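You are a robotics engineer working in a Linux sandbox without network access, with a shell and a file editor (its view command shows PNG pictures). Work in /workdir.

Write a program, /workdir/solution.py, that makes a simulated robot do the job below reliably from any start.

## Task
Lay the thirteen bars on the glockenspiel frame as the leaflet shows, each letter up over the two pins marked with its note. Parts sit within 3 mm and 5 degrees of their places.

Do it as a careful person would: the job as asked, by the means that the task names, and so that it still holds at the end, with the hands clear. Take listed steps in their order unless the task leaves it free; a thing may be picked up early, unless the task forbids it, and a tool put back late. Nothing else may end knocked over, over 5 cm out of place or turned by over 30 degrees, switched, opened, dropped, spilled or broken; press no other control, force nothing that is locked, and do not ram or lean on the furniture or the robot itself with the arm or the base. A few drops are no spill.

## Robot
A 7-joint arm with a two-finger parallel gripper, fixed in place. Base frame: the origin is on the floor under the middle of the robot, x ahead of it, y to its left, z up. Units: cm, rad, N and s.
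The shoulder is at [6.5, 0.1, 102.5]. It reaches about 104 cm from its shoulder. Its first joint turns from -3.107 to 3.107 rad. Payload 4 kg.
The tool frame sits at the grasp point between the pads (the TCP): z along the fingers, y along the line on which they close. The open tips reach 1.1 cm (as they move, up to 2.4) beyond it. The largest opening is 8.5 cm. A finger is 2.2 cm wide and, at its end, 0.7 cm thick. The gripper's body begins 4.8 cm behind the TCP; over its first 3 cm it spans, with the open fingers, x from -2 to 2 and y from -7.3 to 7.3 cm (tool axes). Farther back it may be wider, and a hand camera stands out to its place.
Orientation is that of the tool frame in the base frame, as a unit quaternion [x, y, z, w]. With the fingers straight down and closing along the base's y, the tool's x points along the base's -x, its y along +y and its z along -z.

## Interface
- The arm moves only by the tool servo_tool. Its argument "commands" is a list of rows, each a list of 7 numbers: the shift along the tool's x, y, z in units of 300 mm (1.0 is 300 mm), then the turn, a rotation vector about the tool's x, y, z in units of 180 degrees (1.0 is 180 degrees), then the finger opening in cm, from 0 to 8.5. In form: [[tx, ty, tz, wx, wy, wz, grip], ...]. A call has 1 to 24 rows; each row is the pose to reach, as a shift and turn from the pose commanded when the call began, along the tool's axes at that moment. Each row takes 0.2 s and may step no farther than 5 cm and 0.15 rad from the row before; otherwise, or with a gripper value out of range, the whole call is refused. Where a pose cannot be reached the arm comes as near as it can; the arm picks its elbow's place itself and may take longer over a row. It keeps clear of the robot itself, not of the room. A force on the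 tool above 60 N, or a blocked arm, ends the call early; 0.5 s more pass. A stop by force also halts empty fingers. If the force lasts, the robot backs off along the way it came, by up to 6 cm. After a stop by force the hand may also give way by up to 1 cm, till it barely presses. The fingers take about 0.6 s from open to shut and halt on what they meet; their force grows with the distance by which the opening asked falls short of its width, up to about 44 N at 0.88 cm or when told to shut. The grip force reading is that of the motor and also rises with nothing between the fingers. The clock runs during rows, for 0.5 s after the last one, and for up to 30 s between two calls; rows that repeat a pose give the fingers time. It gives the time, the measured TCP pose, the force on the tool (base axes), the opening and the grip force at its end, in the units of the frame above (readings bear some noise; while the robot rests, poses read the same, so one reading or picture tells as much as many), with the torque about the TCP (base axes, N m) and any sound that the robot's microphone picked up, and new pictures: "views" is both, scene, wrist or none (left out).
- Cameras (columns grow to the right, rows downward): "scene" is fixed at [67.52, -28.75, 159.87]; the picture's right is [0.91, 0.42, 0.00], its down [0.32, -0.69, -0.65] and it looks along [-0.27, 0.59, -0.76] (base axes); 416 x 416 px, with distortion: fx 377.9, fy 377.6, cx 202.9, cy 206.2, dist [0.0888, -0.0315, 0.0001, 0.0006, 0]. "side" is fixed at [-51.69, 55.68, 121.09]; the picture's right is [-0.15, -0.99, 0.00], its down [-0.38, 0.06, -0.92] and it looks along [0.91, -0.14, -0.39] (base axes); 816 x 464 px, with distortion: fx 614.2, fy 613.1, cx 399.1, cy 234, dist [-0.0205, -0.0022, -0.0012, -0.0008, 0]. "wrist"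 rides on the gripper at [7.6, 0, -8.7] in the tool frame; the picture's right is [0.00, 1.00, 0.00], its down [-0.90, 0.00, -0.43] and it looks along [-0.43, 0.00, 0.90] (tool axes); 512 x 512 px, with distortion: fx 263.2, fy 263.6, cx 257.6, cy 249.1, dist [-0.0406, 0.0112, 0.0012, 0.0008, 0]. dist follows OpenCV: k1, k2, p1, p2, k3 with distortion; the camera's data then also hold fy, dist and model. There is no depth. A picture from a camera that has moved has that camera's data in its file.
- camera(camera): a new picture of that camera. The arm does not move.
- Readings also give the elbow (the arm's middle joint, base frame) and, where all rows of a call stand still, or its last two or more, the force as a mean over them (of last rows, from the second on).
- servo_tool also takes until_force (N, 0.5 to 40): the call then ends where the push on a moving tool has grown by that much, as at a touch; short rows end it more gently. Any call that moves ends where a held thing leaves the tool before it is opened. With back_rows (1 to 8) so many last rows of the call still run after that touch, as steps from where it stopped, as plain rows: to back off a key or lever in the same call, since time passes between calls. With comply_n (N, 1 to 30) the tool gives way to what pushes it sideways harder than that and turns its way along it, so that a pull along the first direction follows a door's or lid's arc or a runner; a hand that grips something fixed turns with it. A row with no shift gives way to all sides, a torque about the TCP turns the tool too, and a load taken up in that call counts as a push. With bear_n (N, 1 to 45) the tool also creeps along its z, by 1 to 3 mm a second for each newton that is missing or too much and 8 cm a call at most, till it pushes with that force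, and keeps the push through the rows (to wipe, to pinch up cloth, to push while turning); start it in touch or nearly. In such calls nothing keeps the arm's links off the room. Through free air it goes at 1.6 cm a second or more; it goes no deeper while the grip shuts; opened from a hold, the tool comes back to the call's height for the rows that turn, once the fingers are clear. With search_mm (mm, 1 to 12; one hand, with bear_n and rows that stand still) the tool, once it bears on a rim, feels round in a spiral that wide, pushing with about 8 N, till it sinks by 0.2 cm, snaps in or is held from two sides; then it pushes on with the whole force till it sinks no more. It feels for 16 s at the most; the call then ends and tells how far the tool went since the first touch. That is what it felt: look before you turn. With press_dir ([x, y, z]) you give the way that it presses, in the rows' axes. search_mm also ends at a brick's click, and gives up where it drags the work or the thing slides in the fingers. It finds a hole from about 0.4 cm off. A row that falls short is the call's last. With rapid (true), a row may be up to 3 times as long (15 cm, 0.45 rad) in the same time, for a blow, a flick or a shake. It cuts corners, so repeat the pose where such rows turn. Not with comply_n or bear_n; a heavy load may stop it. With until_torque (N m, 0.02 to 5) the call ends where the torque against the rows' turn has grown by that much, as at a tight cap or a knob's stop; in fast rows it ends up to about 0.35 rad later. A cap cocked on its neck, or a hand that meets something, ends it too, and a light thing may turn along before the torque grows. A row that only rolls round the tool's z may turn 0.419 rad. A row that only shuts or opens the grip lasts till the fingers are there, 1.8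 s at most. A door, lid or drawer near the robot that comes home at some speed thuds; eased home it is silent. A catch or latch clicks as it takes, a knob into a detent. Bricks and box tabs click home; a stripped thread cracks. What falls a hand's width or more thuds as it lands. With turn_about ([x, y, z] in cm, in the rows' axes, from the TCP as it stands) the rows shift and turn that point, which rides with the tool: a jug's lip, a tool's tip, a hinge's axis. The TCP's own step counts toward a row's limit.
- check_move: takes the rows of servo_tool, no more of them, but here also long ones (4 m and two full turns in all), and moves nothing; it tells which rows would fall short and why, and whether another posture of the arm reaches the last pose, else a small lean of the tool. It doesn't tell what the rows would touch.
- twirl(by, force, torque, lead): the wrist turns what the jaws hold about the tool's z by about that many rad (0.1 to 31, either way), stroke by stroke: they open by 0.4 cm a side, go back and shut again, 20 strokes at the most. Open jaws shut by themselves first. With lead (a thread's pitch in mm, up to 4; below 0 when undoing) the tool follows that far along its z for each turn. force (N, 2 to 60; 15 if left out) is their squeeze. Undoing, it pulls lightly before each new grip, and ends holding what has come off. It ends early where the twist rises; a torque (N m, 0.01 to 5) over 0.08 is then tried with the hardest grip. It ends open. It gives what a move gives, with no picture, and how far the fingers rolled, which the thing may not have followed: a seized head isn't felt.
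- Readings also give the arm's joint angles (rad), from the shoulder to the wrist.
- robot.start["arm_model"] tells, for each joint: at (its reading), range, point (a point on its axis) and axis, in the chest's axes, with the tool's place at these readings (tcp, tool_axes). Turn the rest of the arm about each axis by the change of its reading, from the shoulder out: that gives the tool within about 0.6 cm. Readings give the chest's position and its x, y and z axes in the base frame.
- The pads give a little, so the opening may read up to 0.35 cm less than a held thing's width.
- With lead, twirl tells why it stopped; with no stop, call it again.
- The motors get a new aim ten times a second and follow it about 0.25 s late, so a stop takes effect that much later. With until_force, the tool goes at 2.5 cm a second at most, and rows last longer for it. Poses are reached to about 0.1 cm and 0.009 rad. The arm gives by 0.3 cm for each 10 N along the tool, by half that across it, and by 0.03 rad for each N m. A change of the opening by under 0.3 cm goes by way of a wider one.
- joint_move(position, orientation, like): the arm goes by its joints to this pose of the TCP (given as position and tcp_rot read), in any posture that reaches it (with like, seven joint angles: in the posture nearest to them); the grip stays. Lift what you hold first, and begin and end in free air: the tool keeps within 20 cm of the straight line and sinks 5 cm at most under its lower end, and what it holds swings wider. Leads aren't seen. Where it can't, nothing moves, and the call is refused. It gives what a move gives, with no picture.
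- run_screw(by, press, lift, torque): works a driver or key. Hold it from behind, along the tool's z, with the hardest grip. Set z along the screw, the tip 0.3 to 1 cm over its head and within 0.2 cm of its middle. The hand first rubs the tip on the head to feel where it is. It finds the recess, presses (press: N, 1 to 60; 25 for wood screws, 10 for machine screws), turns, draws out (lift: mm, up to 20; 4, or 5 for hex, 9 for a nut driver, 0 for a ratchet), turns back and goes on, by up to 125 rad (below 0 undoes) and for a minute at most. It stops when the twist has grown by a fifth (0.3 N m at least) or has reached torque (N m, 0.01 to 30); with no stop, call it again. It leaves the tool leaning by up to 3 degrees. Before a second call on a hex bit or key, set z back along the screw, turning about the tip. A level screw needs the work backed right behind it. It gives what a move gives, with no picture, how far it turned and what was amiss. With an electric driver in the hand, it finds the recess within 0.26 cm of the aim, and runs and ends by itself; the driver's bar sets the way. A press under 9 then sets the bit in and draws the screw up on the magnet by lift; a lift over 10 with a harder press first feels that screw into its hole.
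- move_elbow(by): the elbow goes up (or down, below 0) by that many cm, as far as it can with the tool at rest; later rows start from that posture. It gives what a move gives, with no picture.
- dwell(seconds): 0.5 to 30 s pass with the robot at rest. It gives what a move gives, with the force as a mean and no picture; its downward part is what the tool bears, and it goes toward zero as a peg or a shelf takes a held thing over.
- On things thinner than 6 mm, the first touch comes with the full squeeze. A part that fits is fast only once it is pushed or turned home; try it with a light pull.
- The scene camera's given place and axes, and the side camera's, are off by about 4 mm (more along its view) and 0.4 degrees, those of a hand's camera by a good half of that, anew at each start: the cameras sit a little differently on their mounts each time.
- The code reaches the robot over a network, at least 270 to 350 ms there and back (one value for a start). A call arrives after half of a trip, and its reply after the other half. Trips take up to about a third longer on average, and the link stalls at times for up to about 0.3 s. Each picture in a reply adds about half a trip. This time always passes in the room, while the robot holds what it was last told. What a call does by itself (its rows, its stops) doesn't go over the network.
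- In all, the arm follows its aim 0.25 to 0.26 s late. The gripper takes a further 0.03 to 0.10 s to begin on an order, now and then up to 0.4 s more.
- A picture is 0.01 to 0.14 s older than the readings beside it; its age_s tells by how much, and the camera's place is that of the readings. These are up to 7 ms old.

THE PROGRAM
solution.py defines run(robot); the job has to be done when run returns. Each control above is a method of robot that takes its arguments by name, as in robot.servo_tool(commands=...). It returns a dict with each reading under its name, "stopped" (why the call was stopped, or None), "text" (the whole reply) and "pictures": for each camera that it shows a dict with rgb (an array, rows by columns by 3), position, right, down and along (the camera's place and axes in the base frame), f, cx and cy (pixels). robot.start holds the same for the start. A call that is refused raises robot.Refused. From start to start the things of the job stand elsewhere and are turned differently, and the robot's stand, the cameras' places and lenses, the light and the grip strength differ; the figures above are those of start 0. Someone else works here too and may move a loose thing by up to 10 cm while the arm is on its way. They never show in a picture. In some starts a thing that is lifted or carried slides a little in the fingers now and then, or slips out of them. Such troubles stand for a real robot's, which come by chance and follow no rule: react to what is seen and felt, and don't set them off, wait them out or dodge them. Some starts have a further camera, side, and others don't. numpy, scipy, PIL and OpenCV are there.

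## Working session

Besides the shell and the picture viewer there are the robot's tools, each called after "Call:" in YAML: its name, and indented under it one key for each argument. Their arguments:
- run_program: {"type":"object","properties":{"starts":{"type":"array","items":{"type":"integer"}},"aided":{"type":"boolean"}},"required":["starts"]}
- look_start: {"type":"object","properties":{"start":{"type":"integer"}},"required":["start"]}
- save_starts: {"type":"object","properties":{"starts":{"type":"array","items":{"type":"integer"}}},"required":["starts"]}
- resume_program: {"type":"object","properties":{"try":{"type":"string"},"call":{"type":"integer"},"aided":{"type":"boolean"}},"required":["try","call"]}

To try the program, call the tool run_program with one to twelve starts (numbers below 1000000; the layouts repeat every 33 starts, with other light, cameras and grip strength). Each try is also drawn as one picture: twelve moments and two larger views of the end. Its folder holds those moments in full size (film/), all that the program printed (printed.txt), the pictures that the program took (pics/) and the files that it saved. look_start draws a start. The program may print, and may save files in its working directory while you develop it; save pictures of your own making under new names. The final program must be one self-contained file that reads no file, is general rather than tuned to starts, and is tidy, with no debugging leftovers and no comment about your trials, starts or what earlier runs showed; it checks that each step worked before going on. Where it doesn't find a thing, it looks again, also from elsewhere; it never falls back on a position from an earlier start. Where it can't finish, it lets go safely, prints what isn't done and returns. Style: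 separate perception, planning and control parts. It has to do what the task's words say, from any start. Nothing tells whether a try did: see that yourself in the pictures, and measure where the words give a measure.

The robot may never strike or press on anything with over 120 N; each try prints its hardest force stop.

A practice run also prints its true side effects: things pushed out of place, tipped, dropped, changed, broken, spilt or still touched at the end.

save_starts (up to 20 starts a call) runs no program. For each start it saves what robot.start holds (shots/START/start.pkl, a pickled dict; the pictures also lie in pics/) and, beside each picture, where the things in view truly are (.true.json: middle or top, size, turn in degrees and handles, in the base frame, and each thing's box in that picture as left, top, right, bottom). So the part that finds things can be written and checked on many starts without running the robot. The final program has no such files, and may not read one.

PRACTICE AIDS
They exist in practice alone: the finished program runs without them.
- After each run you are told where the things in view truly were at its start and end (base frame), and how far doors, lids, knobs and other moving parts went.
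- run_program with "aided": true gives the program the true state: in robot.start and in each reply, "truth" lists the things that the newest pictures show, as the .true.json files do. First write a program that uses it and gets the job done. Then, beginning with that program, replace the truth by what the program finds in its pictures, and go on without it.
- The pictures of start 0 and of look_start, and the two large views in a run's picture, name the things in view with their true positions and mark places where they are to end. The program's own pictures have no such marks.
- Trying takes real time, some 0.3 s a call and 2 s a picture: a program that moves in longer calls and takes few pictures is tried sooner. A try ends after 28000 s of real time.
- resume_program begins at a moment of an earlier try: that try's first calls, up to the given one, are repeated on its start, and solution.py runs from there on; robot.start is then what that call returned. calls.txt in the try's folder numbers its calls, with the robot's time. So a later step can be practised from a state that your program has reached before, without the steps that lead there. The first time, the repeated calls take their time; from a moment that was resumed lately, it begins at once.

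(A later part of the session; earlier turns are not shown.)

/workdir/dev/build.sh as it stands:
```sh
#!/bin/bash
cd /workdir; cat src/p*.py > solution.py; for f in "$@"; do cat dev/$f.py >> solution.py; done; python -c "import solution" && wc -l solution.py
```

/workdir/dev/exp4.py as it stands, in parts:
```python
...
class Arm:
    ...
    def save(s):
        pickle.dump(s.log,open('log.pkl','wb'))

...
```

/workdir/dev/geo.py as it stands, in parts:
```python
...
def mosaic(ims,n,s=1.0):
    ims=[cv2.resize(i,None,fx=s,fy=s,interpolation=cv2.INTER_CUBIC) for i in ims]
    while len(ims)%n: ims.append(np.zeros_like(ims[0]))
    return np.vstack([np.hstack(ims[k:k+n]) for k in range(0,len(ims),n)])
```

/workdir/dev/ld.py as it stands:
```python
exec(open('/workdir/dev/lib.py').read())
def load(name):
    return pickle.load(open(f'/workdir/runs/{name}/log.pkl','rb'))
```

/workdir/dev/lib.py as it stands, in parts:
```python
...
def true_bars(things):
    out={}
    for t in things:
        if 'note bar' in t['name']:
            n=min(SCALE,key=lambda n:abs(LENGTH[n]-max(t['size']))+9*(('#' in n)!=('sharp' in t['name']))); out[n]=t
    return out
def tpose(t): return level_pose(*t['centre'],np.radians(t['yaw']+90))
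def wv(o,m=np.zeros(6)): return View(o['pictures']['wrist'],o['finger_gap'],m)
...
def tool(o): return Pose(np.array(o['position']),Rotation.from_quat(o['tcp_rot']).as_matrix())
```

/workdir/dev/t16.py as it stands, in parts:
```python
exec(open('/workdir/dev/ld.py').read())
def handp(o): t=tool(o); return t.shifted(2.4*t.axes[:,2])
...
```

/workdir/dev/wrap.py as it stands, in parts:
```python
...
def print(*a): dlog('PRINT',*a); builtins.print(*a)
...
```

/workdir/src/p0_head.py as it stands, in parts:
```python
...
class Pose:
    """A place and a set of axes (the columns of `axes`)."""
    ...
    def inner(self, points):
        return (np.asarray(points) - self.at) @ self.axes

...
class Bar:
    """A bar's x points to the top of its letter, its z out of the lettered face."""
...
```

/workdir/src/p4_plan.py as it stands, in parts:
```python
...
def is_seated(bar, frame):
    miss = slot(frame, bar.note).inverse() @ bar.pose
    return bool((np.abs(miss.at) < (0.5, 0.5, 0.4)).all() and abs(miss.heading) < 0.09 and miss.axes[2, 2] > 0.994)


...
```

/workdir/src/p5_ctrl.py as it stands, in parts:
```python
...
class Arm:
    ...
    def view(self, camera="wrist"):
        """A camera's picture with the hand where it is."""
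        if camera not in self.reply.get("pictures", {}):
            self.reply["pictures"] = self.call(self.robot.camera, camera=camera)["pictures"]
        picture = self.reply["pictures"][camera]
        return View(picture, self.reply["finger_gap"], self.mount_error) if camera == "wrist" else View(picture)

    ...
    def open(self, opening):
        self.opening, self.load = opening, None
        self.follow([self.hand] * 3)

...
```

Call:
run_program:
  starts: [18,19,20,21]
  aided: true

```text
start 18: the program ran to its end; ended at 1166 s after 291 calls; force stops 0; side effects: none; picture: runs/014_start18/film.png
truly, at the start (base frame, cm): natural note bar middle [17.0, 58.3, 77.9], turned -44.0 degrees; sharp note bar middle [23.2, 53.2, 77.9], turned -42.0 degrees; natural note bar middle [75.7, 0.7, 77.9], turned -41.0 degrees; sharp note bar middle [61.3, 12.8, 77.9], turned -39.0 degrees; natural note bar middle [11.1, 63.8, 77.9], turned -44.0 degrees; natural note bar middle [65.2, 10.1, 77.9], turned -42.0 degrees; sharp note bar middle [29.1, 47.6, 77.9], turned -41.0 degrees; natural note bar middle [20.2, 55.8, 77.9], turned -39.0 degrees; sharp note bar middle [72.2, 3.9, 77.9], turned -44.0 degrees; natural note bar middle [57.7, 15.9, 77.9], turned -42.0 degrees; sharp note bar middle [14.2, 61.2, 77.9], turned -41.0 degrees; natural note bar middle [68.7, 7.0, 77.9], turned -39.0 degrees; natural note bar middle [26.1, 50.3, 77.9], turned -44.0 degrees; bar rest middle [20.2, 55.8, 76.8], turned -41.0 degrees; tempo dial middle [33.2, 70.4, 79.5], turned to 67.5 degrees (shut 0.0, open 270.0); metronome switch middle [28.7, 73.3, 79.2], turned to -12.0 degrees (shut -12.0, open 12.0)
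truly, at the end (base frame, cm): natural note bar middle [38.5, 46.4, 78.8], turned -46.0 degrees; sharp note bar middle [47.7, 53.3, 78.8], turned -46.0 degrees; natural note bar middle [40.7, 44.5, 78.8], turned -46.0 degrees; sharp note bar middle [49.6, 51.0, 78.8], turned -47.0 degrees; natural note bar middle [43.0, 42.7, 78.8], turned -46.0 degrees; natural note bar middle [45.1, 40.7, 78.8], turned -46.0 degrees; sharp note bar middle [53.2, 46.4, 78.8], turned -48.0 degrees; natural note bar middle [47.4, 38.8, 78.8], turned -46.0 degrees; sharp note bar middle [55.2, 44.3, 78.8], turned -48.0 degrees; natural note bar middle [49.6, 37.0, 78.8], turned -46.0 degrees; sharp note bar middle [56.9, 42.0, 78.8], turned -45.0 degrees; natural note bar middle [51.7, 35.0, 78.8], turned -46.0 degrees; natural note bar middle [53.9, 32.9, 78.8], turned -45.0 degrees; glockenspiel frame middle [49.8, 43.1, 77.9], turned -46.0 degrees; drive pedal footswitch middle [67.8, 30.3, 80.6], slid to -0.0 (shut 0.0, open 0.2); drive gain knob middle [71.7, 36.6, 80.3], turned to 135.0 degrees (shut 0.0, open 270.0)
truly, parts that move: tempo dial turns from 0 (shut) to 270 (open) degrees: 67.5 at the start, 67.5 to 67.5 on the way, 67.5 at the end; metronome switch turns from -12 (shut) to 12 (open) degrees: -12 at the start, -12 to -12 on the way, -12 at the end; drive pedal footswitch slides from 0 (shut) to 2 (open) mm: -0 at the start, -0 to -0 on the way, -0 at the end; echo pedal footswitch slides from 0 (shut) to 2 (open) mm: -0 at the start, -0 to -0 on the way, -0 at the end; drive gain knob turns from 0 (shut) to 270 (open) degrees: 135 at the start, 135 to 135 on the way, 135 at the end
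F#: the bar slipped out of the fingers
F#: the fingers met something beside the bar
F#: the bar slipped out of the fingers
A#: the bar slipped out of the fingers
All thirteen bars lie on their pins.

start 19: the program ran to its end; ended at 2859 s after 485 calls; force stops 0; side effects: none; picture: runs/014_start19/film.png
truly, at the start (base frame, cm): natural note bar middle [15.0, 66.7, 77.9], turned -37.0 degrees; sharp note bar middle [21.8, 62.4, 77.9], turned -35.0 degrees; natural note bar middle [74.2, 13.7, 77.9], turned -44.0 degrees; sharp note bar middle [60.5, 26.6, 77.9], turned -43.0 degrees; natural note bar middle [8.5, 71.5, 77.9], turned -37.0 degrees; natural note bar middle [64.3, 23.7, 77.9], turned -46.0 degrees; sharp note bar middle [28.3, 57.6, 77.9], turned -34.0 degrees; natural note bar middle [18.5, 64.7, 77.9], turned -32.0 degrees; sharp note bar middle [70.9, 17.0, 77.9], turned -47.0 degrees; natural note bar middle [57.2, 29.9, 77.9], turned -46.0 degrees; sharp note bar middle [11.8, 69.2, 77.9], turned -34.0 degrees; natural note bar middle [67.6, 20.4, 77.9], turned -43.0 degrees; natural note bar middle [25.0, 59.9, 77.9], turned -37.0 degrees
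truly, at the end (base frame, cm): natural note bar middle [38.2, 52.8, 78.8], turned -44.0 degrees; sharp note bar middle [47.3, 59.9, 78.8], turned -45.0 degrees; natural note bar middle [40.5, 51.1, 78.8], turned -44.0 degrees; sharp note bar middle [54.7, 33.6, 76.2], turned -45.0 degrees; natural note bar middle [42.9, 49.1, 78.8], turned -44.0 degrees; natural note bar middle [54.9, 34.9, 76.7], turned -45.0 degrees; sharp note bar middle [53.0, 53.2, 78.8], turned -46.0 degrees; natural note bar middle [47.2, 45.5, 78.8], turned -45.0 degrees; sharp note bar middle [54.8, 51.1, 78.8], turned -45.0 degrees; natural note bar middle [49.4, 43.6, 78.8], turned -44.0 degrees; sharp note bar middle [56.7, 48.9, 78.8], turned -45.0 degrees; natural note bar middle [51.6, 41.7, 78.8], turned -44.0 degrees; natural note bar middle [53.9, 39.7, 78.8], turned -44.0 degrees; glockenspiel frame middle [49.6, 49.8, 77.9], turned -44.0 degrees; drive pedal footswitch middle [67.8, 37.4, 80.6], slid to -0.0 (shut 0.0, open 0.2); drive gain knob middle [71.7, 43.7, 80.3], turned to 135.0 degrees (shut 0.0, open 270.0)
truly, parts that move: drive pedal footswitch slides from 0 (shut) to 2 (open) mm: -0 at the start, -0 to -0 on the way, -0 at the end; drive gain knob turns from 0 (shut) to 270 (open) degrees: 135 at the start, 135 to 135 on the way, 135 at the end; echo pedal footswitch slides from 0 (shut) to 2 (open) mm: -0 at the start, -0 to -0 on the way, -0 at the end; metronome switch turns from -12 (shut) to 12 (open) degrees: -12 at the start, -12 to -12 on the way, -12 at the end; tempo dial turns from 0 (shut) to 270 (open) degrees: 67.5 at the start, 67.5 to 67.5 on the way, 67.5 at the end
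D#: the bar slipped out of the fingers
D#: the fingers did not close on a bar
D#: the fingers did not close on a bar
D#: the fingers met something beside the bar
D#: the fingers met something beside the bar
D#: the fingers met something beside the bar
D#: the fingers met something beside the bar
D#: the fingers did not close on a bar
D#: the fingers met something beside the bar
D#: the fingers met something beside the bar
A#: the bar slipped out of the fingers
A#: the fingers met something beside the bar
F: the bar slipped out of the fingers
F: the fingers find no room round the bar
F: the fingers find no room round the bar
F: the fingers find no room round the bar
F: the fingers find no room round the bar
F: the fingers find no room round the bar
F: the fingers find no room round the bar
F: the fingers find no room round the bar
F: the fingers find no room round the bar
F: the fingers find no room round the bar
D#: the bar is not where it was
D#: the fingers did not close on a bar
D#: the fingers met something beside the bar
D#: the fingers did not close on a bar
D#: the bar is nowhere to be seen
F: the fingers find no room round the bar
F: the fingers find no room round the bar
F: the fingers find no room round the bar
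F: the fingers find no room round the bar
F: the fingers find no room round the bar
F: the fingers find no room round the bar
F: the fingers find no room round the bar
F: the fingers find no room round the bar
F: the fingers find no room round the bar
F: the fingers find no room round the bar
D#: the bar is nowhere to be seen
F: the fingers find no room round the bar
F: the fingers find no room round the bar
F: the fingers find no room round the bar
F: the fingers find no room round the bar
F: the fingers find no room round the bar
F: the fingers find no room round the bar
F: the fingers find no room round the bar
F: the fingers find no room round the bar
F: the fingers find no room round the bar
F: the fingers find no room round the bar
Not done: these bars are not on their pins: D#, E, F

start 20: the program ran to its end; ended at 1562 s after 319 calls; force stops 0; side effects: none; picture: runs/014_start20/film.png
truly, at the start (base frame, cm): natural note bar middle [0.6, 65.6, 77.9], turned -31.0 degrees; sharp note bar middle [7.8, 62.1, 77.9], turned -29.0 degrees; natural note bar middle [64.5, 8.7, 77.9], turned -40.0 degrees; sharp note bar middle [50.0, 20.6, 77.9], turned -39.0 degrees; natural note bar middle [-6.4, 69.7, 77.9], turned -31.0 degrees; natural note bar middle [53.9, 18.0, 77.9], turned -42.0 degrees; sharp note bar middle [14.8, 58.0, 77.9], turned -28.0 degrees; natural note bar middle [4.3, 64.0, 77.9], turned -26.0 degrees; sharp note bar middle [61.0, 11.8, 77.9], turned -43.0 degrees; natural note bar middle [46.4, 23.7, 77.9], turned -42.0 degrees; sharp note bar middle [-2.8, 67.8, 77.9], turned -28.0 degrees; natural note bar middle [57.5, 14.9, 77.9], turned -39.0 degrees; natural note bar middle [11.2, 59.9, 77.9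], turned -31.0 degrees; glockenspiel frame middle [35.4, 49.5, 77.9], turned -45.0 degrees; drive pedal footswitch middle [53.7, 37.4, 80.6], slid to -0.0 (shut 0.0, open 0.2)
truly, at the end (base frame, cm): natural note bar middle [23.9, 52.9, 78.8], turned -45.0 degrees; sharp note bar middle [33.1, 59.9, 78.8], turned -45.0 degrees; natural note bar middle [26.3, 50.9, 78.8], turned -45.0 degrees; sharp note bar middle [34.8, 57.5, 78.8], turned -45.0 degrees; natural note bar middle [24.7, 51.0, 79.4], turned 135.0 degrees; natural note bar middle [30.6, 47.3, 78.8], turned -45.0 degrees; sharp note bar middle [38.7, 53.2, 78.8], turned -47.0 degrees; natural note bar middle [32.7, 45.4, 78.8], turned -45.0 degrees; sharp note bar middle [40.4, 50.9, 78.8], turned -45.0 degrees; natural note bar middle [34.9, 43.5, 78.8], turned -45.0 degrees; sharp note bar middle [42.5, 48.6, 78.8], turned -45.0 degrees; natural note bar middle [37.2, 41.6, 78.8], turned -45.0 degrees; natural note bar middle [39.4, 39.5, 78.8], turned -46.0 degrees; glockenspiel frame middle [35.2, 49.7, 77.9], turned -45.0 degrees; drive pedal footswitch middle [53.7, 37.4, 80.6], slid to -0.0 (shut 0.0, open 0.2); drive gain knob middle [57.6, 43.7, 80.3], turned to 135.0 degrees (shut 0.0, open 270.0)
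truly, parts that move: drive pedal footswitch slides from 0 (shut) to 2 (open) mm: -0 at the start, -0 to -0 on the way, -0 at the end; drive gain knob turns from 0 (shut) to 270 (open) degrees: 135 at the start, 135 to 135 on the way, 135 at the end; metronome switch turns from -12 (shut) to 12 (open) degrees: -12 at the start, -12 to -12 on the way, -12 at the end; tempo dial turns from 0 (shut) to 270 (open) degrees: 67.5 at the start, 67.5 to 67.5 on the way, 67.5 at the end; echo pedal footswitch slides from 0 (shut) to 2 (open) mm: -0 at the start, -0 to -0 on the way, -0 at the end
D#: the bar slipped out of the fingers
D#: the fingers met something beside the bar
D#: the fingers did not close on a bar
D#: the fingers did not close on a bar
D#: the fingers did not close on a bar
G#: the bar slipped out of the fingers
G#: the fingers did not close on a bar
E: the bar slipped out of the fingers
E: the fingers find no room round the bar
E: the fingers find no room round the bar
E: the fingers find no room round the bar
E: the fingers find no room round the bar
E: the fingers find no room round the bar
E: the fingers find no room round the bar
E: the fingers find no room round the bar
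E: the fingers find no room round the bar
E: the fingers find no room round the bar
E: the fingers find no room round the bar
E: the fingers find no room round the bar
E: the fingers find no room round the bar
E: the fingers find no room round the bar
E: the fingers find no room round the bar
E: the fingers find no room round the bar
E: the fingers find no room round the bar
E: the fingers find no room round the bar
E: the fingers find no room round the bar
E: the fingers find no room round the bar
E: the fingers find no room round the bar
E: the fingers find no room round the bar
E: the fingers find no room round the bar
E: the fingers find no room round the bar
E: the fingers find no room round the bar
E: the fingers find no room round the bar
E: the fingers find no room round the bar
E: the fingers find no room round the bar
E: the fingers find no room round the bar
E: the fingers find no room round the bar
Not done: these bars are not on their pins: E

start 21: the program ran to its end; ended at 407 s after 169 calls; force stops 0; side effects: none; picture: runs/014_start21/film.png
truly, at the start (base frame, cm): natural note bar middle [10.7, 69.0, 77.9], turned -47.0 degrees; sharp note bar middle [16.6, 63.6, 77.9], turned -46.0 degrees; natural note bar middle [70.3, 16.0, 77.9], turned -43.0 degrees; sharp note bar middle [56.4, 28.7, 77.9], turned -42.0 degrees; natural note bar middle [5.2, 74.9, 77.9], turned -47.0 degrees; natural note bar middle [60.2, 25.8, 77.9], turned -45.0 degrees; sharp note bar middle [22.1, 57.7, 77.9], turned -44.0 degrees; natural note bar middle [13.8, 66.4, 77.9], turned -43.0 degrees; sharp note bar middle [66.9, 19.3, 77.9], turned -46.0 degrees; natural note bar middle [53.0, 31.9, 77.9], turned -45.0 degrees; sharp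 note bar middle [8.0, 72.1, 77.9], turned -44.0 degrees; natural note bar middle [63.6, 22.6, 77.9], turned -42.0 degrees; natural note bar middle [19.3, 60.5, 77.9], turned -47.0 degrees; bar rest middle [61.7, 24.0, 76.8], turned -44.0 degrees; echo pedal footswitch middle [72.8, 32.4, 80.6], slid to -0.0 (shut 0.0, open 0.2); drive pedal footswitch middle [64.3, 40.9, 80.6], slid to -0.0 (shut 0.0, open 0.2)
truly, at the end (base frame, cm): natural note bar middle [34.4, 56.3, 78.8], turned -44.0 degrees; sharp note bar middle [43.6, 63.4, 78.8], turned -45.0 degrees; natural note bar middle [36.8, 54.5, 78.8], turned -45.0 degrees; sharp note bar middle [45.5, 61.1, 78.8], turned -44.0 degrees; natural note bar middle [39.1, 52.5, 78.8], turned -44.0 degrees; natural note bar middle [41.2, 50.8, 78.8], turned -44.0 degrees; sharp note bar middle [49.2, 56.8, 78.8], turned -44.0 degrees; natural note bar middle [43.4, 48.9, 78.8], turned -44.0 degrees; sharp note bar middle [51.2, 54.6, 78.8], turned -44.0 degrees; natural note bar middle [45.8, 46.9, 78.8], turned -44.0 degrees; sharp note bar middle [52.9, 52.3, 78.8], turned -45.0 degrees; natural note bar middle [48.0, 45.2, 78.8], turned -44.0 degrees; natural note bar middle [50.1, 43.3, 78.8], turned -45.0 degrees; glockenspiel frame middle [45.8, 53.2, 77.9], turned -44.0 degrees; drive pedal footswitch middle [64.3, 40.9, 80.6], slid to -0.0 (shut 0.0, open 0.2); drive gain knob middle [68.2, 47.2, 80.3], turned to 135.0 degrees (shut 0.0, open 270.0)
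truly, parts that move: echo pedal footswitch slides from 0 (shut) to 2 (open) mm: -0 at the start, -0 to -0 on the way, -0 at the end; drive pedal footswitch slides from 0 (shut) to 2 (open) mm: -0 at the start, -0 to -0 on the way, -0 at the end; drive gain knob turns from 0 (shut) to 270 (open) degrees: 135 at the start, 135 to 135 on the way, 135 at the end; metronome switch turns from -12 (shut) to 12 (open) degrees: -12 at the start, -12 to -12 on the way, -12 at the end; tempo dial turns from 0 (shut) to 270 (open) degrees: 67.5 at the start, 67.5 to 67.5 on the way, 67.5 at the end
All thirteen bars lie on their pins.
```

```bash
cd /workdir; cat > dev/drops.py <<'E'
exec(open('/workdir/dev/ld.py').read())
ims=[]
for name in sys.argv[1:]:
    R=load(name); prev=''
    for i,o in enumerate(R):
        if i and o['finger_gap']<1.6 and R[i-1]['finger_gap']>1.8 and 'place' in o['tag']:
            k=i+1
            while k<len(R) and 'inspect' not in R[k]['tag']: k+=1
            if k==len(R): continue
            q=R[k]; fr=Pose(*q['frame']); tb=true_bars(q['truth'])
            odd=[(n,fr.inner(t['centre']).round(1),t['yaw']+45,t['tilt']) for n,t in tb.items() if not is_seated(Bar(n,tpose(t)),fr) and (t['tilt']>2 or abs(t['centre'][2]-77.9)>.11)]
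            print(name,i,k,odd)
            im=np.uint8(255*(wv(q).rgb/255)**.7)[:400].copy(); cv2.putText(im,f'{name[4:]} #{k}',(5,20),0,.7,(255,255,0),2); ims.append(im)
save('a.png',mosaic(ims,3))
E
python dev/drops.py 014_start18 014_start19 014_start20
```

```text
014_start18 40 41 [('F#', array([-5.8, -3.1,  0.5]), 160.0, 176)]
014_start18 144 145 [('F#', array([ 0.1, -2.8,  0.2]), -16.0, 0)]
014_start18 178 181 [('A#', array([2.2, 0.9, 0.7]), 14.0, 0)]
014_start19 29 30 [('D#', array([14.8, -7.6, -2.3]), 0.0, 0)]
014_start19 134 135 [('D#', array([14.8, -7.6, -2.3]), 0.0, 0), ('A#', array([-15.3,  -9.5,  -2.3]), 26.0, 0)]
014_start19 205 206 [('D#', array([14.8, -7.6, -2.3]), 0.0, 0), ('F', array([14. , -6.5, -1.8]), 0.0, 0)]
014_start20 30 31 [('D#', array([21.3, -8.9, -2.4]), 12.0, 0)]
014_start20 96 97 [('G#', array([ 5.6, -2. ,  0.2]), 25.0, 0)]
014_start20 162 165 [('E', array([-8.3, -6.6,  0.8]), 180.0, 142)]
```

View /workdir/dev/a.png

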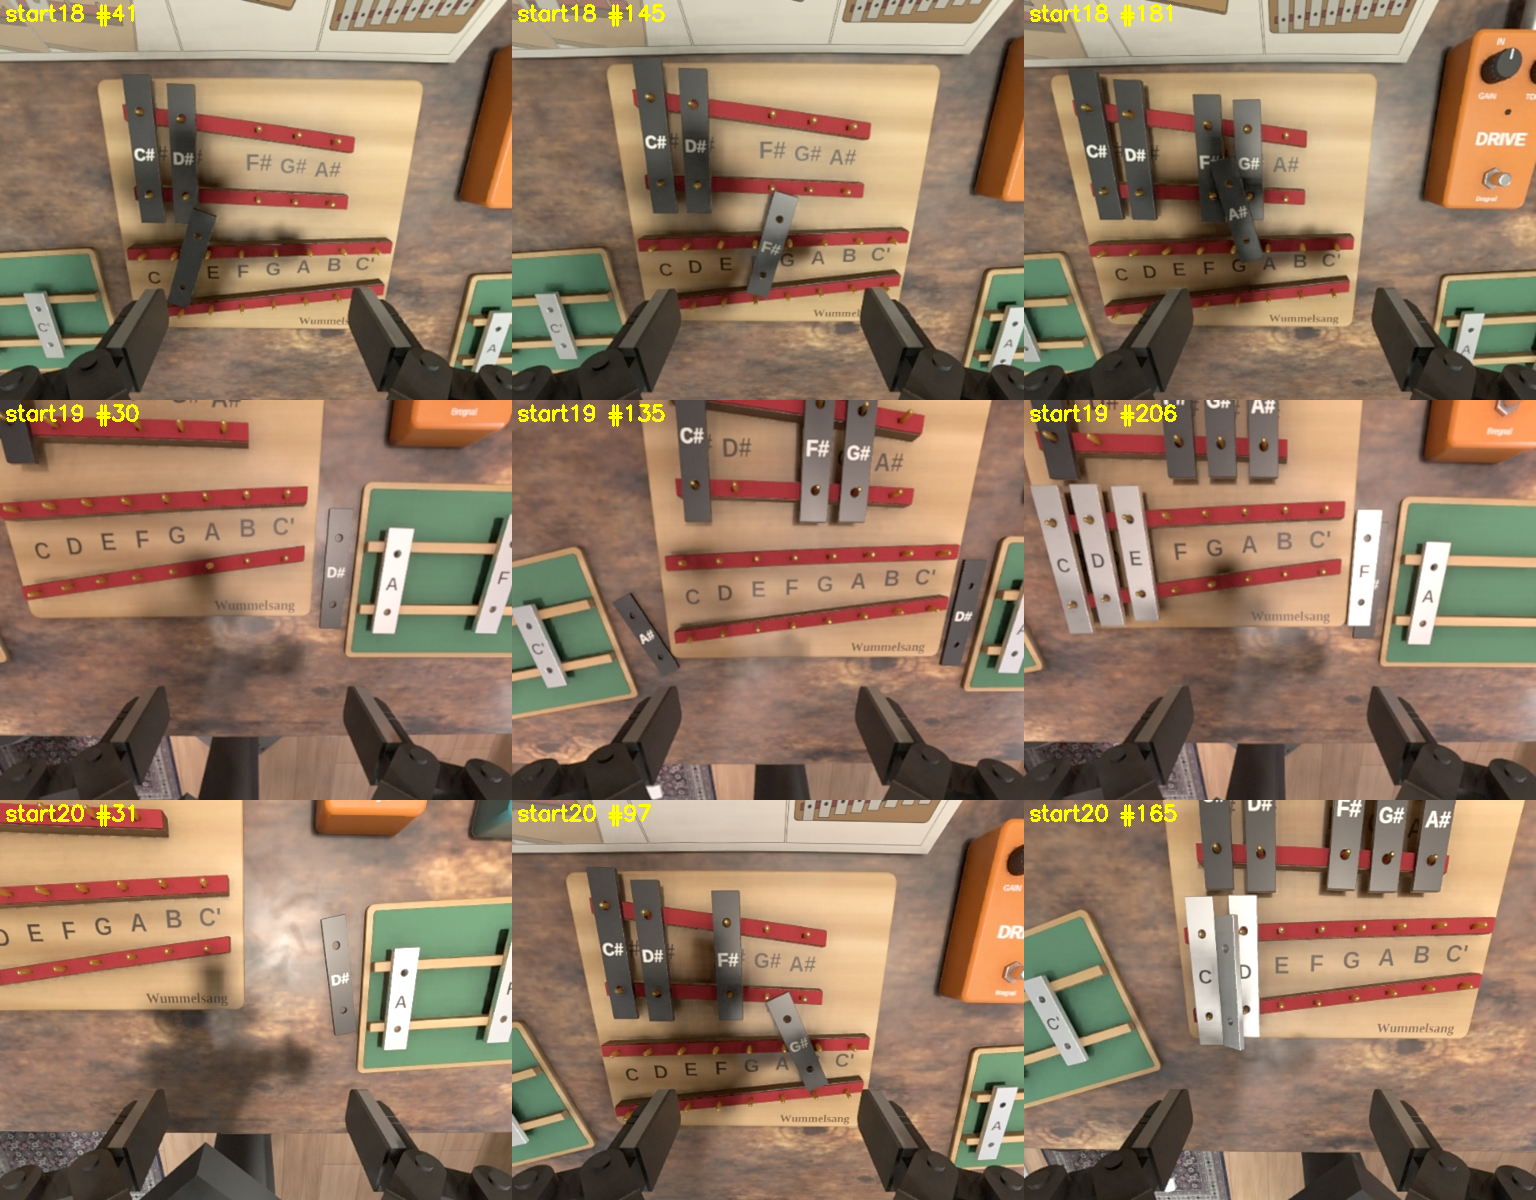

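```bash
cd /workdir; f() { awk '/find_bars/{print; skip=1; next} /^        /{ if ($1==N) print; next} {print}' N="$2" runs/$1/log.txt | grep -v "STOP\|fit_frame" | sed -n "$3" | cut -c1-190; }; f 014_start20 'D#' '/INJECT/,+42p' | head -48; echo; f 014_start20 'G#' '/#96 /,+14p'; echo;  f 014_start18 'F#' '/INJECT/,+60p' | head -62; grep cpu runs/014*/log.txt
```

```text
INJECT drop at row 3 of 17
#30 place FAILED the bar slipped out of the fingers
PRINT D#: the bar slipped out of the fingers
#33 find_bars -> 
        D# [44.19 28.28 76.2 ] h57 up1.00 o0.44 l0.91 | err [-0.01 -0.02  0.  ] 0 tilt 0 t=132
#33 plan_grasp D# -> G(P[44.19 28.28 75.98] [ 57.4   0.  180. ] op3.2 sp0.22 True) t=132
#34 follow_bar D# -> D# [44.17 28.37 76.2 ] h57 up1.00 o0.47 l0.91 | err [-0.03  0.07  0.  ] -0 tilt 0 t=163
#36 feel -> 1.09 t=167
#36 pick FAILED the fingers met something beside the bar
PRINT D#: the fingers met something beside the bar
#41 find_bars -> 
        D# [44.27 28.33 76.9 ] h58 up1.00 o0.35 l0.86 | err [0.07 0.03 0.7 ] 1 tilt 0 t=176
#41 plan_grasp D# -> G(P[43.63 27.32 75.98] [ 57.6   0.  180. ] op3.2 sp0.92 True) t=176
#42 follow_bar D# -> D# [44.28 28.52 76.9 ] h57 up1.00 o0.42 l0.84 | err [0.08 0.22 0.7 ] 0 tilt 0 t=203
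#44 feel -> 0.75 t=207
#45 pick FAILED the fingers did not close on a bar
PRINT D#: the fingers did not close on a bar
#50 find_bars -> 
        D# [44.26 28.32 76.9 ] h58 up1.00 o0.35 l0.87 | err [0.06 0.02 0.7 ] 1 tilt 0 t=217
#50 plan_grasp D# -> G(P[44.9  29.33 75.98] [ 57.8   0.  180. ] op3.2 sp0.92 True) t=217
#51 follow_bar D# -> D# [44.38 28.67 76.9 ] h57 up1.00 o0.42 l0.85 | err [0.18 0.37 0.7 ] 0 tilt 0 t=244
#53 feel -> 1.00 t=247
#54 pick FAILED the fingers did not close on a bar
PRINT D#: the fingers did not close on a bar
#59 find_bars -> 
        D# [44.27 28.35 76.9 ] h58 up1.00 o0.36 l0.87 | err [0.07 0.05 0.7 ] 1 tilt 0 t=258
#59 plan_grasp D# -> G(P[42.77 25.98 75.98] [ 57.6   0.  180. ] op3.2 sp0.92 True) t=258
#60 follow_bar D# -> D# [44.32 28.6  76.9 ] h57 up1.00 o0.36 l0.83 | err [0.12 0.3  0.7 ] -0 tilt 0 t=285
#62 feel -> 0.75 t=289
#63 pick FAILED the fingers did not close on a bar
PRINT D#: the fingers did not close on a bar
#68 find_bars -> 
        D# [44.27 28.34 76.9 ] h58 up1.00 o0.35 l0.87 | err [0.07 0.04 0.7 ] 1 tilt 0 t=300
#68 plan_grasp D# -> G(P[45.77 30.71 75.98] [ 57.6   0.  180. ] op3.2 sp0.92 True) t=300
#69 follow_bar D# -> D# [44.41 28.75 76.9 ] h57 up1.00 o0.44 l0.84 | err [0.21 0.45 0.7 ] 0 tilt 0 t=327
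#71 feel -> 0.14 t=332
#73 pick D# -> P[-2.88 -0.02 -0.77] [  -0.2   -0.1 -179.7] t=335
#74 follow_bar D# -> D# [35.04 57.13 80.84] h45 up1.00 o0.64 l0.90 | err [0.24 0.23 0.34] 0 tilt 0 t=339
#76 feel -> 0.11 t=342
#78 place D# -> None t=345
#79 follow_bar D# -> D# [34.97 57.39 78.71] h45 up1.00 o0.60 l0.91 | err [ 0.07  0.09 -0.09] 0 tilt 0 t=347
#79 plan_grasp F# -> G(P[14.86 58.   76.9 ] [ 62.   0. 180.] op3.2 sp1.00 True) t=347
#80 follow_bar F# -> F# [14.76 57.98 77.9 ] h63 up1.00 o0.64 l0.83 | err [-0.04 -0.02  0.  ] 1 tilt 0 t=351
INJECT drop at row 15 of 20
#96 place FAILED the bar slipped out of the fingers
PRINT G#: the bar slipped out of the fingers
#99 find_bars -> 
        D# [34.93 57.4  78.8 ] h45 up1.00 o0.57 l0.91 | err [0.03 0.1  0.  ] 0 tilt 0 t=396

#96 place FAILED the bar slipped out of the fingers
PRINT G#: the bar slipped out of the fingers
#99 find_bars -> 
        G# [38.04 44.31 78.8 ] h70 up1.00 o0.64 l0.91 | err [0.04 0.01 0.  ] 0 tilt 0
#99 plan_grasp G# -> G(P[38.45 45.44 78.55] [ 70.   0. 180.] op3.2 sp0.25 True) t=396
#100 follow_bar G# -> G# [38.   44.26 78.8 ] h70 up1.00 o0.60 l0.91 | err [-0.   -0.04  0.  ] 0 tilt 0 t=420
#102 feel -> -0.01 t=424
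#103 pick FAILED the fingers did not close on a bar
PRINT G#: the fingers did not close on a bar
#108 find_bars -> 
        G# [38.05 44.34 78.8 ] h71 up1.00 o0.61 l0.92 | err [0.05 0.04 0.  ] 0 tilt 0
#108 plan_grasp G# -> G(P[37.15 41.69 78.3 ] [ 71.2 -27.  180. ] op3.2 sp0.75 True) t=439
#109 follow_bar G# -> G# [38.05 44.34 78.8 ] h71 up1.00 o0.60 l0.89 | err [0.05 0.04 0.  ] 0 tilt 0 t=465
#111 feel -> 0.12 t=469
#113 pick G# -> P[ 2.6  -0.1   0.74] [ -0. -27. 180.] t=472

INJECT drop at row 6 of 11
#40 place FAILED the bar slipped out of the fingers
PRINT F#: the bar slipped out of the fingers
#43 find_bars -> 
        F# [42.83 44.53 78.86] h26 up-1.00 o0.52 l0.25 | err [-0.27  0.03 -0.24] -179 tilt 176 t=154
#43 plan_grasp F# -> G(P[41.75 44.01 78.35] [ 25.7 -21.  180. ] op3.2 sp0.71 False) t=154
#45 find_bare_desk -> [38.2  34.47 76.01] 0.97 t=189
#45 bare_place -> P[38.2  34.47 76.01] [-44.3   0.    0. ] t=189
#48 feel -> 0.10 t=196
#50 pick F# -> P[1.24 0.04 0.04] [  0.  -20.8  -0.1] t=199
#52 feel -> 0.04 t=205
#54 set_down -> None t=208
#57 find_bars -> 
#60 find_bars -> [] t=252
#63 find_bars -> 
        F# [38.43 34.63 76.96] h-44 up-1.00 o0.57 l0.20 | err [0.23 0.13 0.76] 180 tilt 180
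#63 plan_grasp F# -> G(P[38.43 34.63 76.04] [-44.1   0.  180. ] op2.2 sp0.92 False) t=289
#65 find_bare_desk -> [38.67 34.01 76.01] 0.95 t=319
#65 bare_place -> P[38.67 34.01 76.01] [-44.3   0.    0. ] t=319
#68 feel -> -0.04 t=328
#70 pick F# -> P[ 0.03 -0.02 -0.95] [-0.1  0.1  0. ] t=332
#72 feel -> -0.06 t=335
#74 set_down -> None t=339
#77 find_bars -> [] t=347
#80 find_bars -> [] t=383
#83 find_bars -> 
        F# [38.33 34.25 76.26] h-44 up-1.00 o0.60 l0.11 | err [-0.07 -0.05  0.06] -179 tilt 180
#83 plan_grasp F# -> G(P[38.33 34.25 76.04] [-44.4   0.  180. ] op2.6 sp0.22 False) t=420
#85 find_bare_desk -> [38.43 34.71 76.01] 0.95 t=446
#85 bare_place -> P[38.43 34.71 76.01] [-44.3   0.    0. ] t=446
#88 feel -> 0.44 t=456
#88 flip FAILED the fingers met something beside the bar
PRINT F#: the fingers met something beside the bar
#93 find_bars -> [] t=468
#96 find_bars -> [] t=504
#99 find_bars -> 
        F# [38.65 34.49 76.96] h-45 up-1.00 o0.57 l0.41 | err [0.25 0.19 0.76] -180 tilt 180
#99 plan_grasp F# -> G(P[38.65 34.49 76.04] [-44.6   0.  180. ] op2.2 sp0.92 False) t=540
#101 find_bare_desk -> [38.2  34.47 76.01] 0.95 t=567
#101 bare_place -> P[38.2  34.47 76.01] [-44.3   0.    0. ] t=567
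#104 feel -> -0.07 t=575
#106 pick F# -> P[-0.02  0.04 -0.97] [-0.  -0.1  0.1] t=579
#108 feel -> -0.02 t=583
#110 set_down -> None t=586
#113 find_bars -> 
#116 find_bars -> [] t=631
#119 find_bars -> 
        F# [37.99 34.62 76.26] h-44 up-1.00 o0.58 l0.27 | err [-0.11  0.02  0.06] -180 tilt 180
#119 plan_grasp F# -> G(P[37.99 34.62 76.04] [-43.9   0.  180. ] op2.6 sp0.22 False) t=667
#121 find_bare_desk -> [38.67 34.01 76.01] 0.95 t=692
#121 bare_place -> P[38.67 34.01 76.01] [-44.3   0.    0. ] t=692
#124 feel -> 0.15 t=701
#127 feel -> 1.35 t=710
#130 flip F# -> None t=716
#133 find_bars -> 
#136 find_bars -> 
        F# [34.62 37.81 76.26] h138 up1.00 o0.41 l0.83 | err [-0.18  0.01  0.06] 1 tilt 0 t=756
#136 plan_grasp F# -> G(P[33.74 38.62 76.04] [137.7   0.  180. ] op3.2 sp0.22 True) t=756
#137 follow_bar F# -> F# [34.71 37.8  76.26] h138 up1.00 o0.53 l0.82 | err [-0.09  0.    0.06] 1 tilt 0 t=790
#139 feel -> 0.06 t=794
#141 pick F# -> P[-1.13  0.16 -0.15] [  0.1   0.  180. ] t=798
INJECT drop at row 3 of 9
runs/014_start18/log.txt:cpu 555.139433458
runs/014_start19/log.txt:cpu 1826.127859723
runs/014_start20/log.txt:cpu 918.5879700090001
runs/014_start21/log.txt:cpu 73.111227916
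```

```bash
cd /workdir; tail -22 runs/014_start19/log.txt | cut -c1-170; python - <<'E'
exec(open('/workdir/dev/ld.py').read())
R=load('014_start20')
for i in range(34,66):
    o=R[i]; t=tool(o); fr=Pose(*o['frame'])
    if 'inspect' not in o['tag']: print(i,o['tag'],fr.inner(t.at+2.4*t.axes[:,2])+[0,0,2.6],o['finger_gap'],o['gripper_force'],o['force'],bool(o['stopped']),o['kw']['commands'][-1][-1])
E
for s in 21; do grep "fit_frame" runs/014_start$s/log.txt | sed 's/.*P\[\([^]]*\)\].*/\1/' | awk '{printf "%.2f ",($1-$2)/1.4142}'; echo; done
```

```text
        A [49.45 43.58 78.79] h45 up1.00 o0.74 l0.92 | err [ 0.05 -0.02 -0.01] -1 tilt 0
        F [55.   34.82 76.89] h45 up1.00 o0.73 l0.91 | err [ 0.1  -0.08  0.19] -0 tilt 0
        C' [53.93 39.65 78.79] h46 up1.00 o0.73 l0.90 | err [ 0.03 -0.05 -0.01] -0 tilt 0
        G [47.27 45.48 78.79] h45 up1.00 o0.69 l0.89 | err [ 0.07 -0.02 -0.01] 0 tilt 0
        F# [52.96 53.19 78.79] h44 up1.00 o0.54 l0.74 | err [-0.04 -0.01 -0.01] 0 tilt 0
        A# [56.61 48.76 78.79] h46 up1.00 o0.53 l0.63 | err [-0.09 -0.14 -0.01] 1 tilt 0 t=2829
#482 plan_grasp FAILED the fingers find no room round the bar
PRINT F: the fingers find no room round the bar
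#483 fit_frame -> P[49.71 49.78 78.54] [-44.6   0.    0. ] [] 0.85 t=2854
#483 follow_bar C -> C [38.32 52.75 78.82] h46 up1.00 o0.71 l0.91 | err [ 0.12 -0.05  0.02] -0 tilt 0 t=2854
#483 follow_bar C# -> C# [47.43 59.76 78.92] h45 up1.00 o0.55 l0.92 | err [ 0.13 -0.14  0.12] 0 tilt 0 t=2854
#483 follow_bar D -> D [40.6  50.97 78.82] h45 up1.00 o0.79 l0.92 | err [ 0.1  -0.13  0.02] -1 tilt 0 t=2854
#484 fit_frame -> P[49.68 49.82 78.54] [-44.6   0.    0. ] [] 0.87 t=2856
#484 follow_bar F# -> F# [53.02 53.16 78.87] h44 up1.00 o0.55 l0.81 | err [ 0.02 -0.04  0.07] 0 tilt 0 t=2856
#484 follow_bar G -> G [47.28 45.44 78.86] h46 up1.00 o0.72 l0.87 | err [ 0.08 -0.06  0.06] 1 tilt 0 t=2856
#484 follow_bar G# -> G# [54.83 50.88 78.96] h45 up1.00 o0.53 l0.90 | err [ 0.03 -0.22  0.16] 0 tilt 0 t=2856
#484 follow_bar A -> A [49.45 43.53 78.81] h45 up1.00 o0.79 l0.90 | err [ 0.05 -0.07  0.01] -1 tilt 0 t=2856
#484 follow_bar A# -> A# [56.84 48.82 78.57] h45 up1.00 o0.60 l0.92 | err [ 0.14 -0.08 -0.23] -0 tilt 0 t=2856
#484 follow_bar B -> B [51.68 41.59 78.8 ] h46 up1.00 o0.76 l0.94 | err [ 0.08 -0.11  0.  ] -0 tilt 0 t=2856
#484 follow_bar C' -> C' [53.91 39.61 78.73] h46 up1.00 o0.74 l0.91 | err [ 0.01 -0.09 -0.07] -0 tilt 0 t=2856
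PRINT Not done: these bars are not on their pins: D#, E, F
cpu 1826.127859723
34 pick/look_closely/look_from [21.278 -8.995  5.066] 3.26 0.2 [0.2, 0.4, 0.4] False 3.2
35 lay/advance/pick [21.137 -8.797  2.196] 3.26 0.0 [0.0, -0.2, 0.2] False 3.2
36 advance/pick/feel [21.161 -8.807  1.116] 3.26 0.1 [-0.6, -0.1, 1.1] True 3.2
37 lay/let_go/open [21.161 -8.807  1.116] 3.63 0.1 [-0.1, -0.2, 0.0] False 3.6599999999999997
38 lay/let_go/rise [21.17  -8.696  6.486] 3.63 0.2 [0.1, -0.6, 0.2] False 3.6599999999999997
42 pick/look_closely/look_from [ 21.711 -10.059   4.936] 3.17 0.1 [-0.8, 0.0, -0.1] False 3.2
43 lay/advance/pick [21.368 -9.803  2.226] 3.17 0.1 [-0.1, 1.0, -0.4] False 3.2
44 advance/pick/feel [21.401 -9.927  0.776] 3.17 0.1 [-0.7, -0.3, 0.9] True 3.2
45 advance/pick/shut_on [21.401 -9.927  0.776] 0.91 0.0 [0.2, -0.6, 0.3] False 1.0
46 lay/let_go/open [21.401 -9.927  0.776] 1.32 0.1 [-0.1, -0.4, -1.3] False 1.31
47 lay/let_go/rise [21.353 -9.887  6.566] 1.32 0.1 [0.2, 0.4, -0.7] False 1.31
51 pick/look_closely/look_from [21.002 -7.688  5.156] 3.24 0.1 [0.0, -1.0, 0.3] False 3.2
52 lay/advance/pick [20.897 -7.365  2.016] 3.24 0.1 [0.1, 0.5, 0.1] False 3.2
53 advance/pick/feel [20.829 -7.328  1.026] 3.24 0.0 [0.5, 0.5, -0.8] True 3.2
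54 advance/pick/shut_on [20.876 -7.329  1.056] 1.03 0.0 [-0.7, 0.2, -0.1] False 1.0
55 lay/let_go/open [20.876 -7.329  1.056] 1.45 0.0 [0.0, 0.1, -0.2] False 1.4300000000000002
56 lay/let_go/rise [20.92  -7.297  6.576] 1.45 0.0 [-0.1, 0.7, -0.8] False 1.4300000000000002
60 pick/look_closely/look_from [ 21.798 -11.454   5.076] 3.14 0.1 [0.8, -0.3, -0.8] False 3.2
61 lay/advance/pick [ 21.725 -11.46    2.196] 3.14 0.0 [-0.6, -0.5, -0.3] False 3.2
62 advance/pick/feel [ 21.785 -11.294   0.776] 3.14 0.1 [-0.6, -0.1, 0.9] True 3.2
63 advance/pick/shut_on [ 21.863 -11.231   0.776] 0.92 0.0 [0.2, 0.0, -0.7] False 1.0
64 lay/let_go/open [ 21.863 -11.231   0.786] 1.31 0.1 [-0.3, -0.1, 0.0] False 1.32
65 lay/let_go/rise [ 21.736 -11.301   6.536] 1.31 0.1 [-0.7, 0.5, -0.8] False 1.32
-5.02 -5.01 -5.12 -5.08 -5.07 -5.08 -5.16 -5.10 -5.17 -5.32 -5.37 -5.35 -5.28 -5.22 -5.28 -5.25 -5.30 -5.25 -5.28 -5.25 -5.26 -5.27 -5.26 -5.25 -5.30 -5.23 -5.26 -5.25 -5.23 -5.29 
```

```bash
cd /workdir; grep -n "follow_bar E " runs/014_start19/log.txt | tail -5 | cut -c1-170; grep -E "^#(4[0-9]|5[0-9]|6[0-9]|7[0-2]) (feel|fit_frame|place)" runs/014_start21/log.txt; dev/build.sh wrap
```

```text
219:#189 follow_bar E -> E [ 8.54 71.36 77.89] h53 up1.00 o0.78 l0.84 | err [ 0.04 -0.14 -0.01] 0 tilt 0 t=740
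222:#194 follow_bar E -> E [42.9  48.7  81.49] h45 up1.00 o0.68 l0.87 | err [0.1  0.   0.09] 0 tilt 0 t=752
227:#199 follow_bar E -> E [42.75 48.67 78.81] h45 up1.00 o0.77 l0.92 | err [ 0.05 -0.03  0.01] 0 tilt 0 t=760
369:#277 follow_bar E -> E [42.64 48.79 78.81] h45 up1.00 o0.78 l0.92 | err [ 0.04 -0.11  0.01] -0 tilt 0 t=1135
728:#420 follow_bar E -> E [42.94 49.03 78.84] h46 up1.00 o0.78 l0.92 | err [ 0.04 -0.07  0.04] -0 tilt 0 t=2271
#42 fit_frame -> P[45.94 53.24 78.6 ] [-45.5   0.    0. ] [] 0.80 t=142
#45 feel -> 0.03 t=147
#47 place F# -> None t=149
#48 fit_frame -> P[45.91 53.12 78.6 ] [-45.3   0.    0. ] [] 0.96 t=151
#51 feel -> 0.08 t=160
#54 fit_frame -> P[45.9  53.21 78.6 ] [-45.3   0.    0. ] [] 0.80 t=168
#58 feel -> 0.03 t=174
#60 place G# -> None t=177
#61 fit_frame -> P[45.84 53.36 78.6 ] [-44.9   0.    0. ] [] 0.95 t=179
#64 feel -> -0.22 t=188
#67 fit_frame -> P[45.82 53.42 78.6 ] [-44.8   0.    0. ] [] 0.96 t=196
#70 feel -> 0.03 t=200
#72 place A# -> None t=203
1280 solution.py
```

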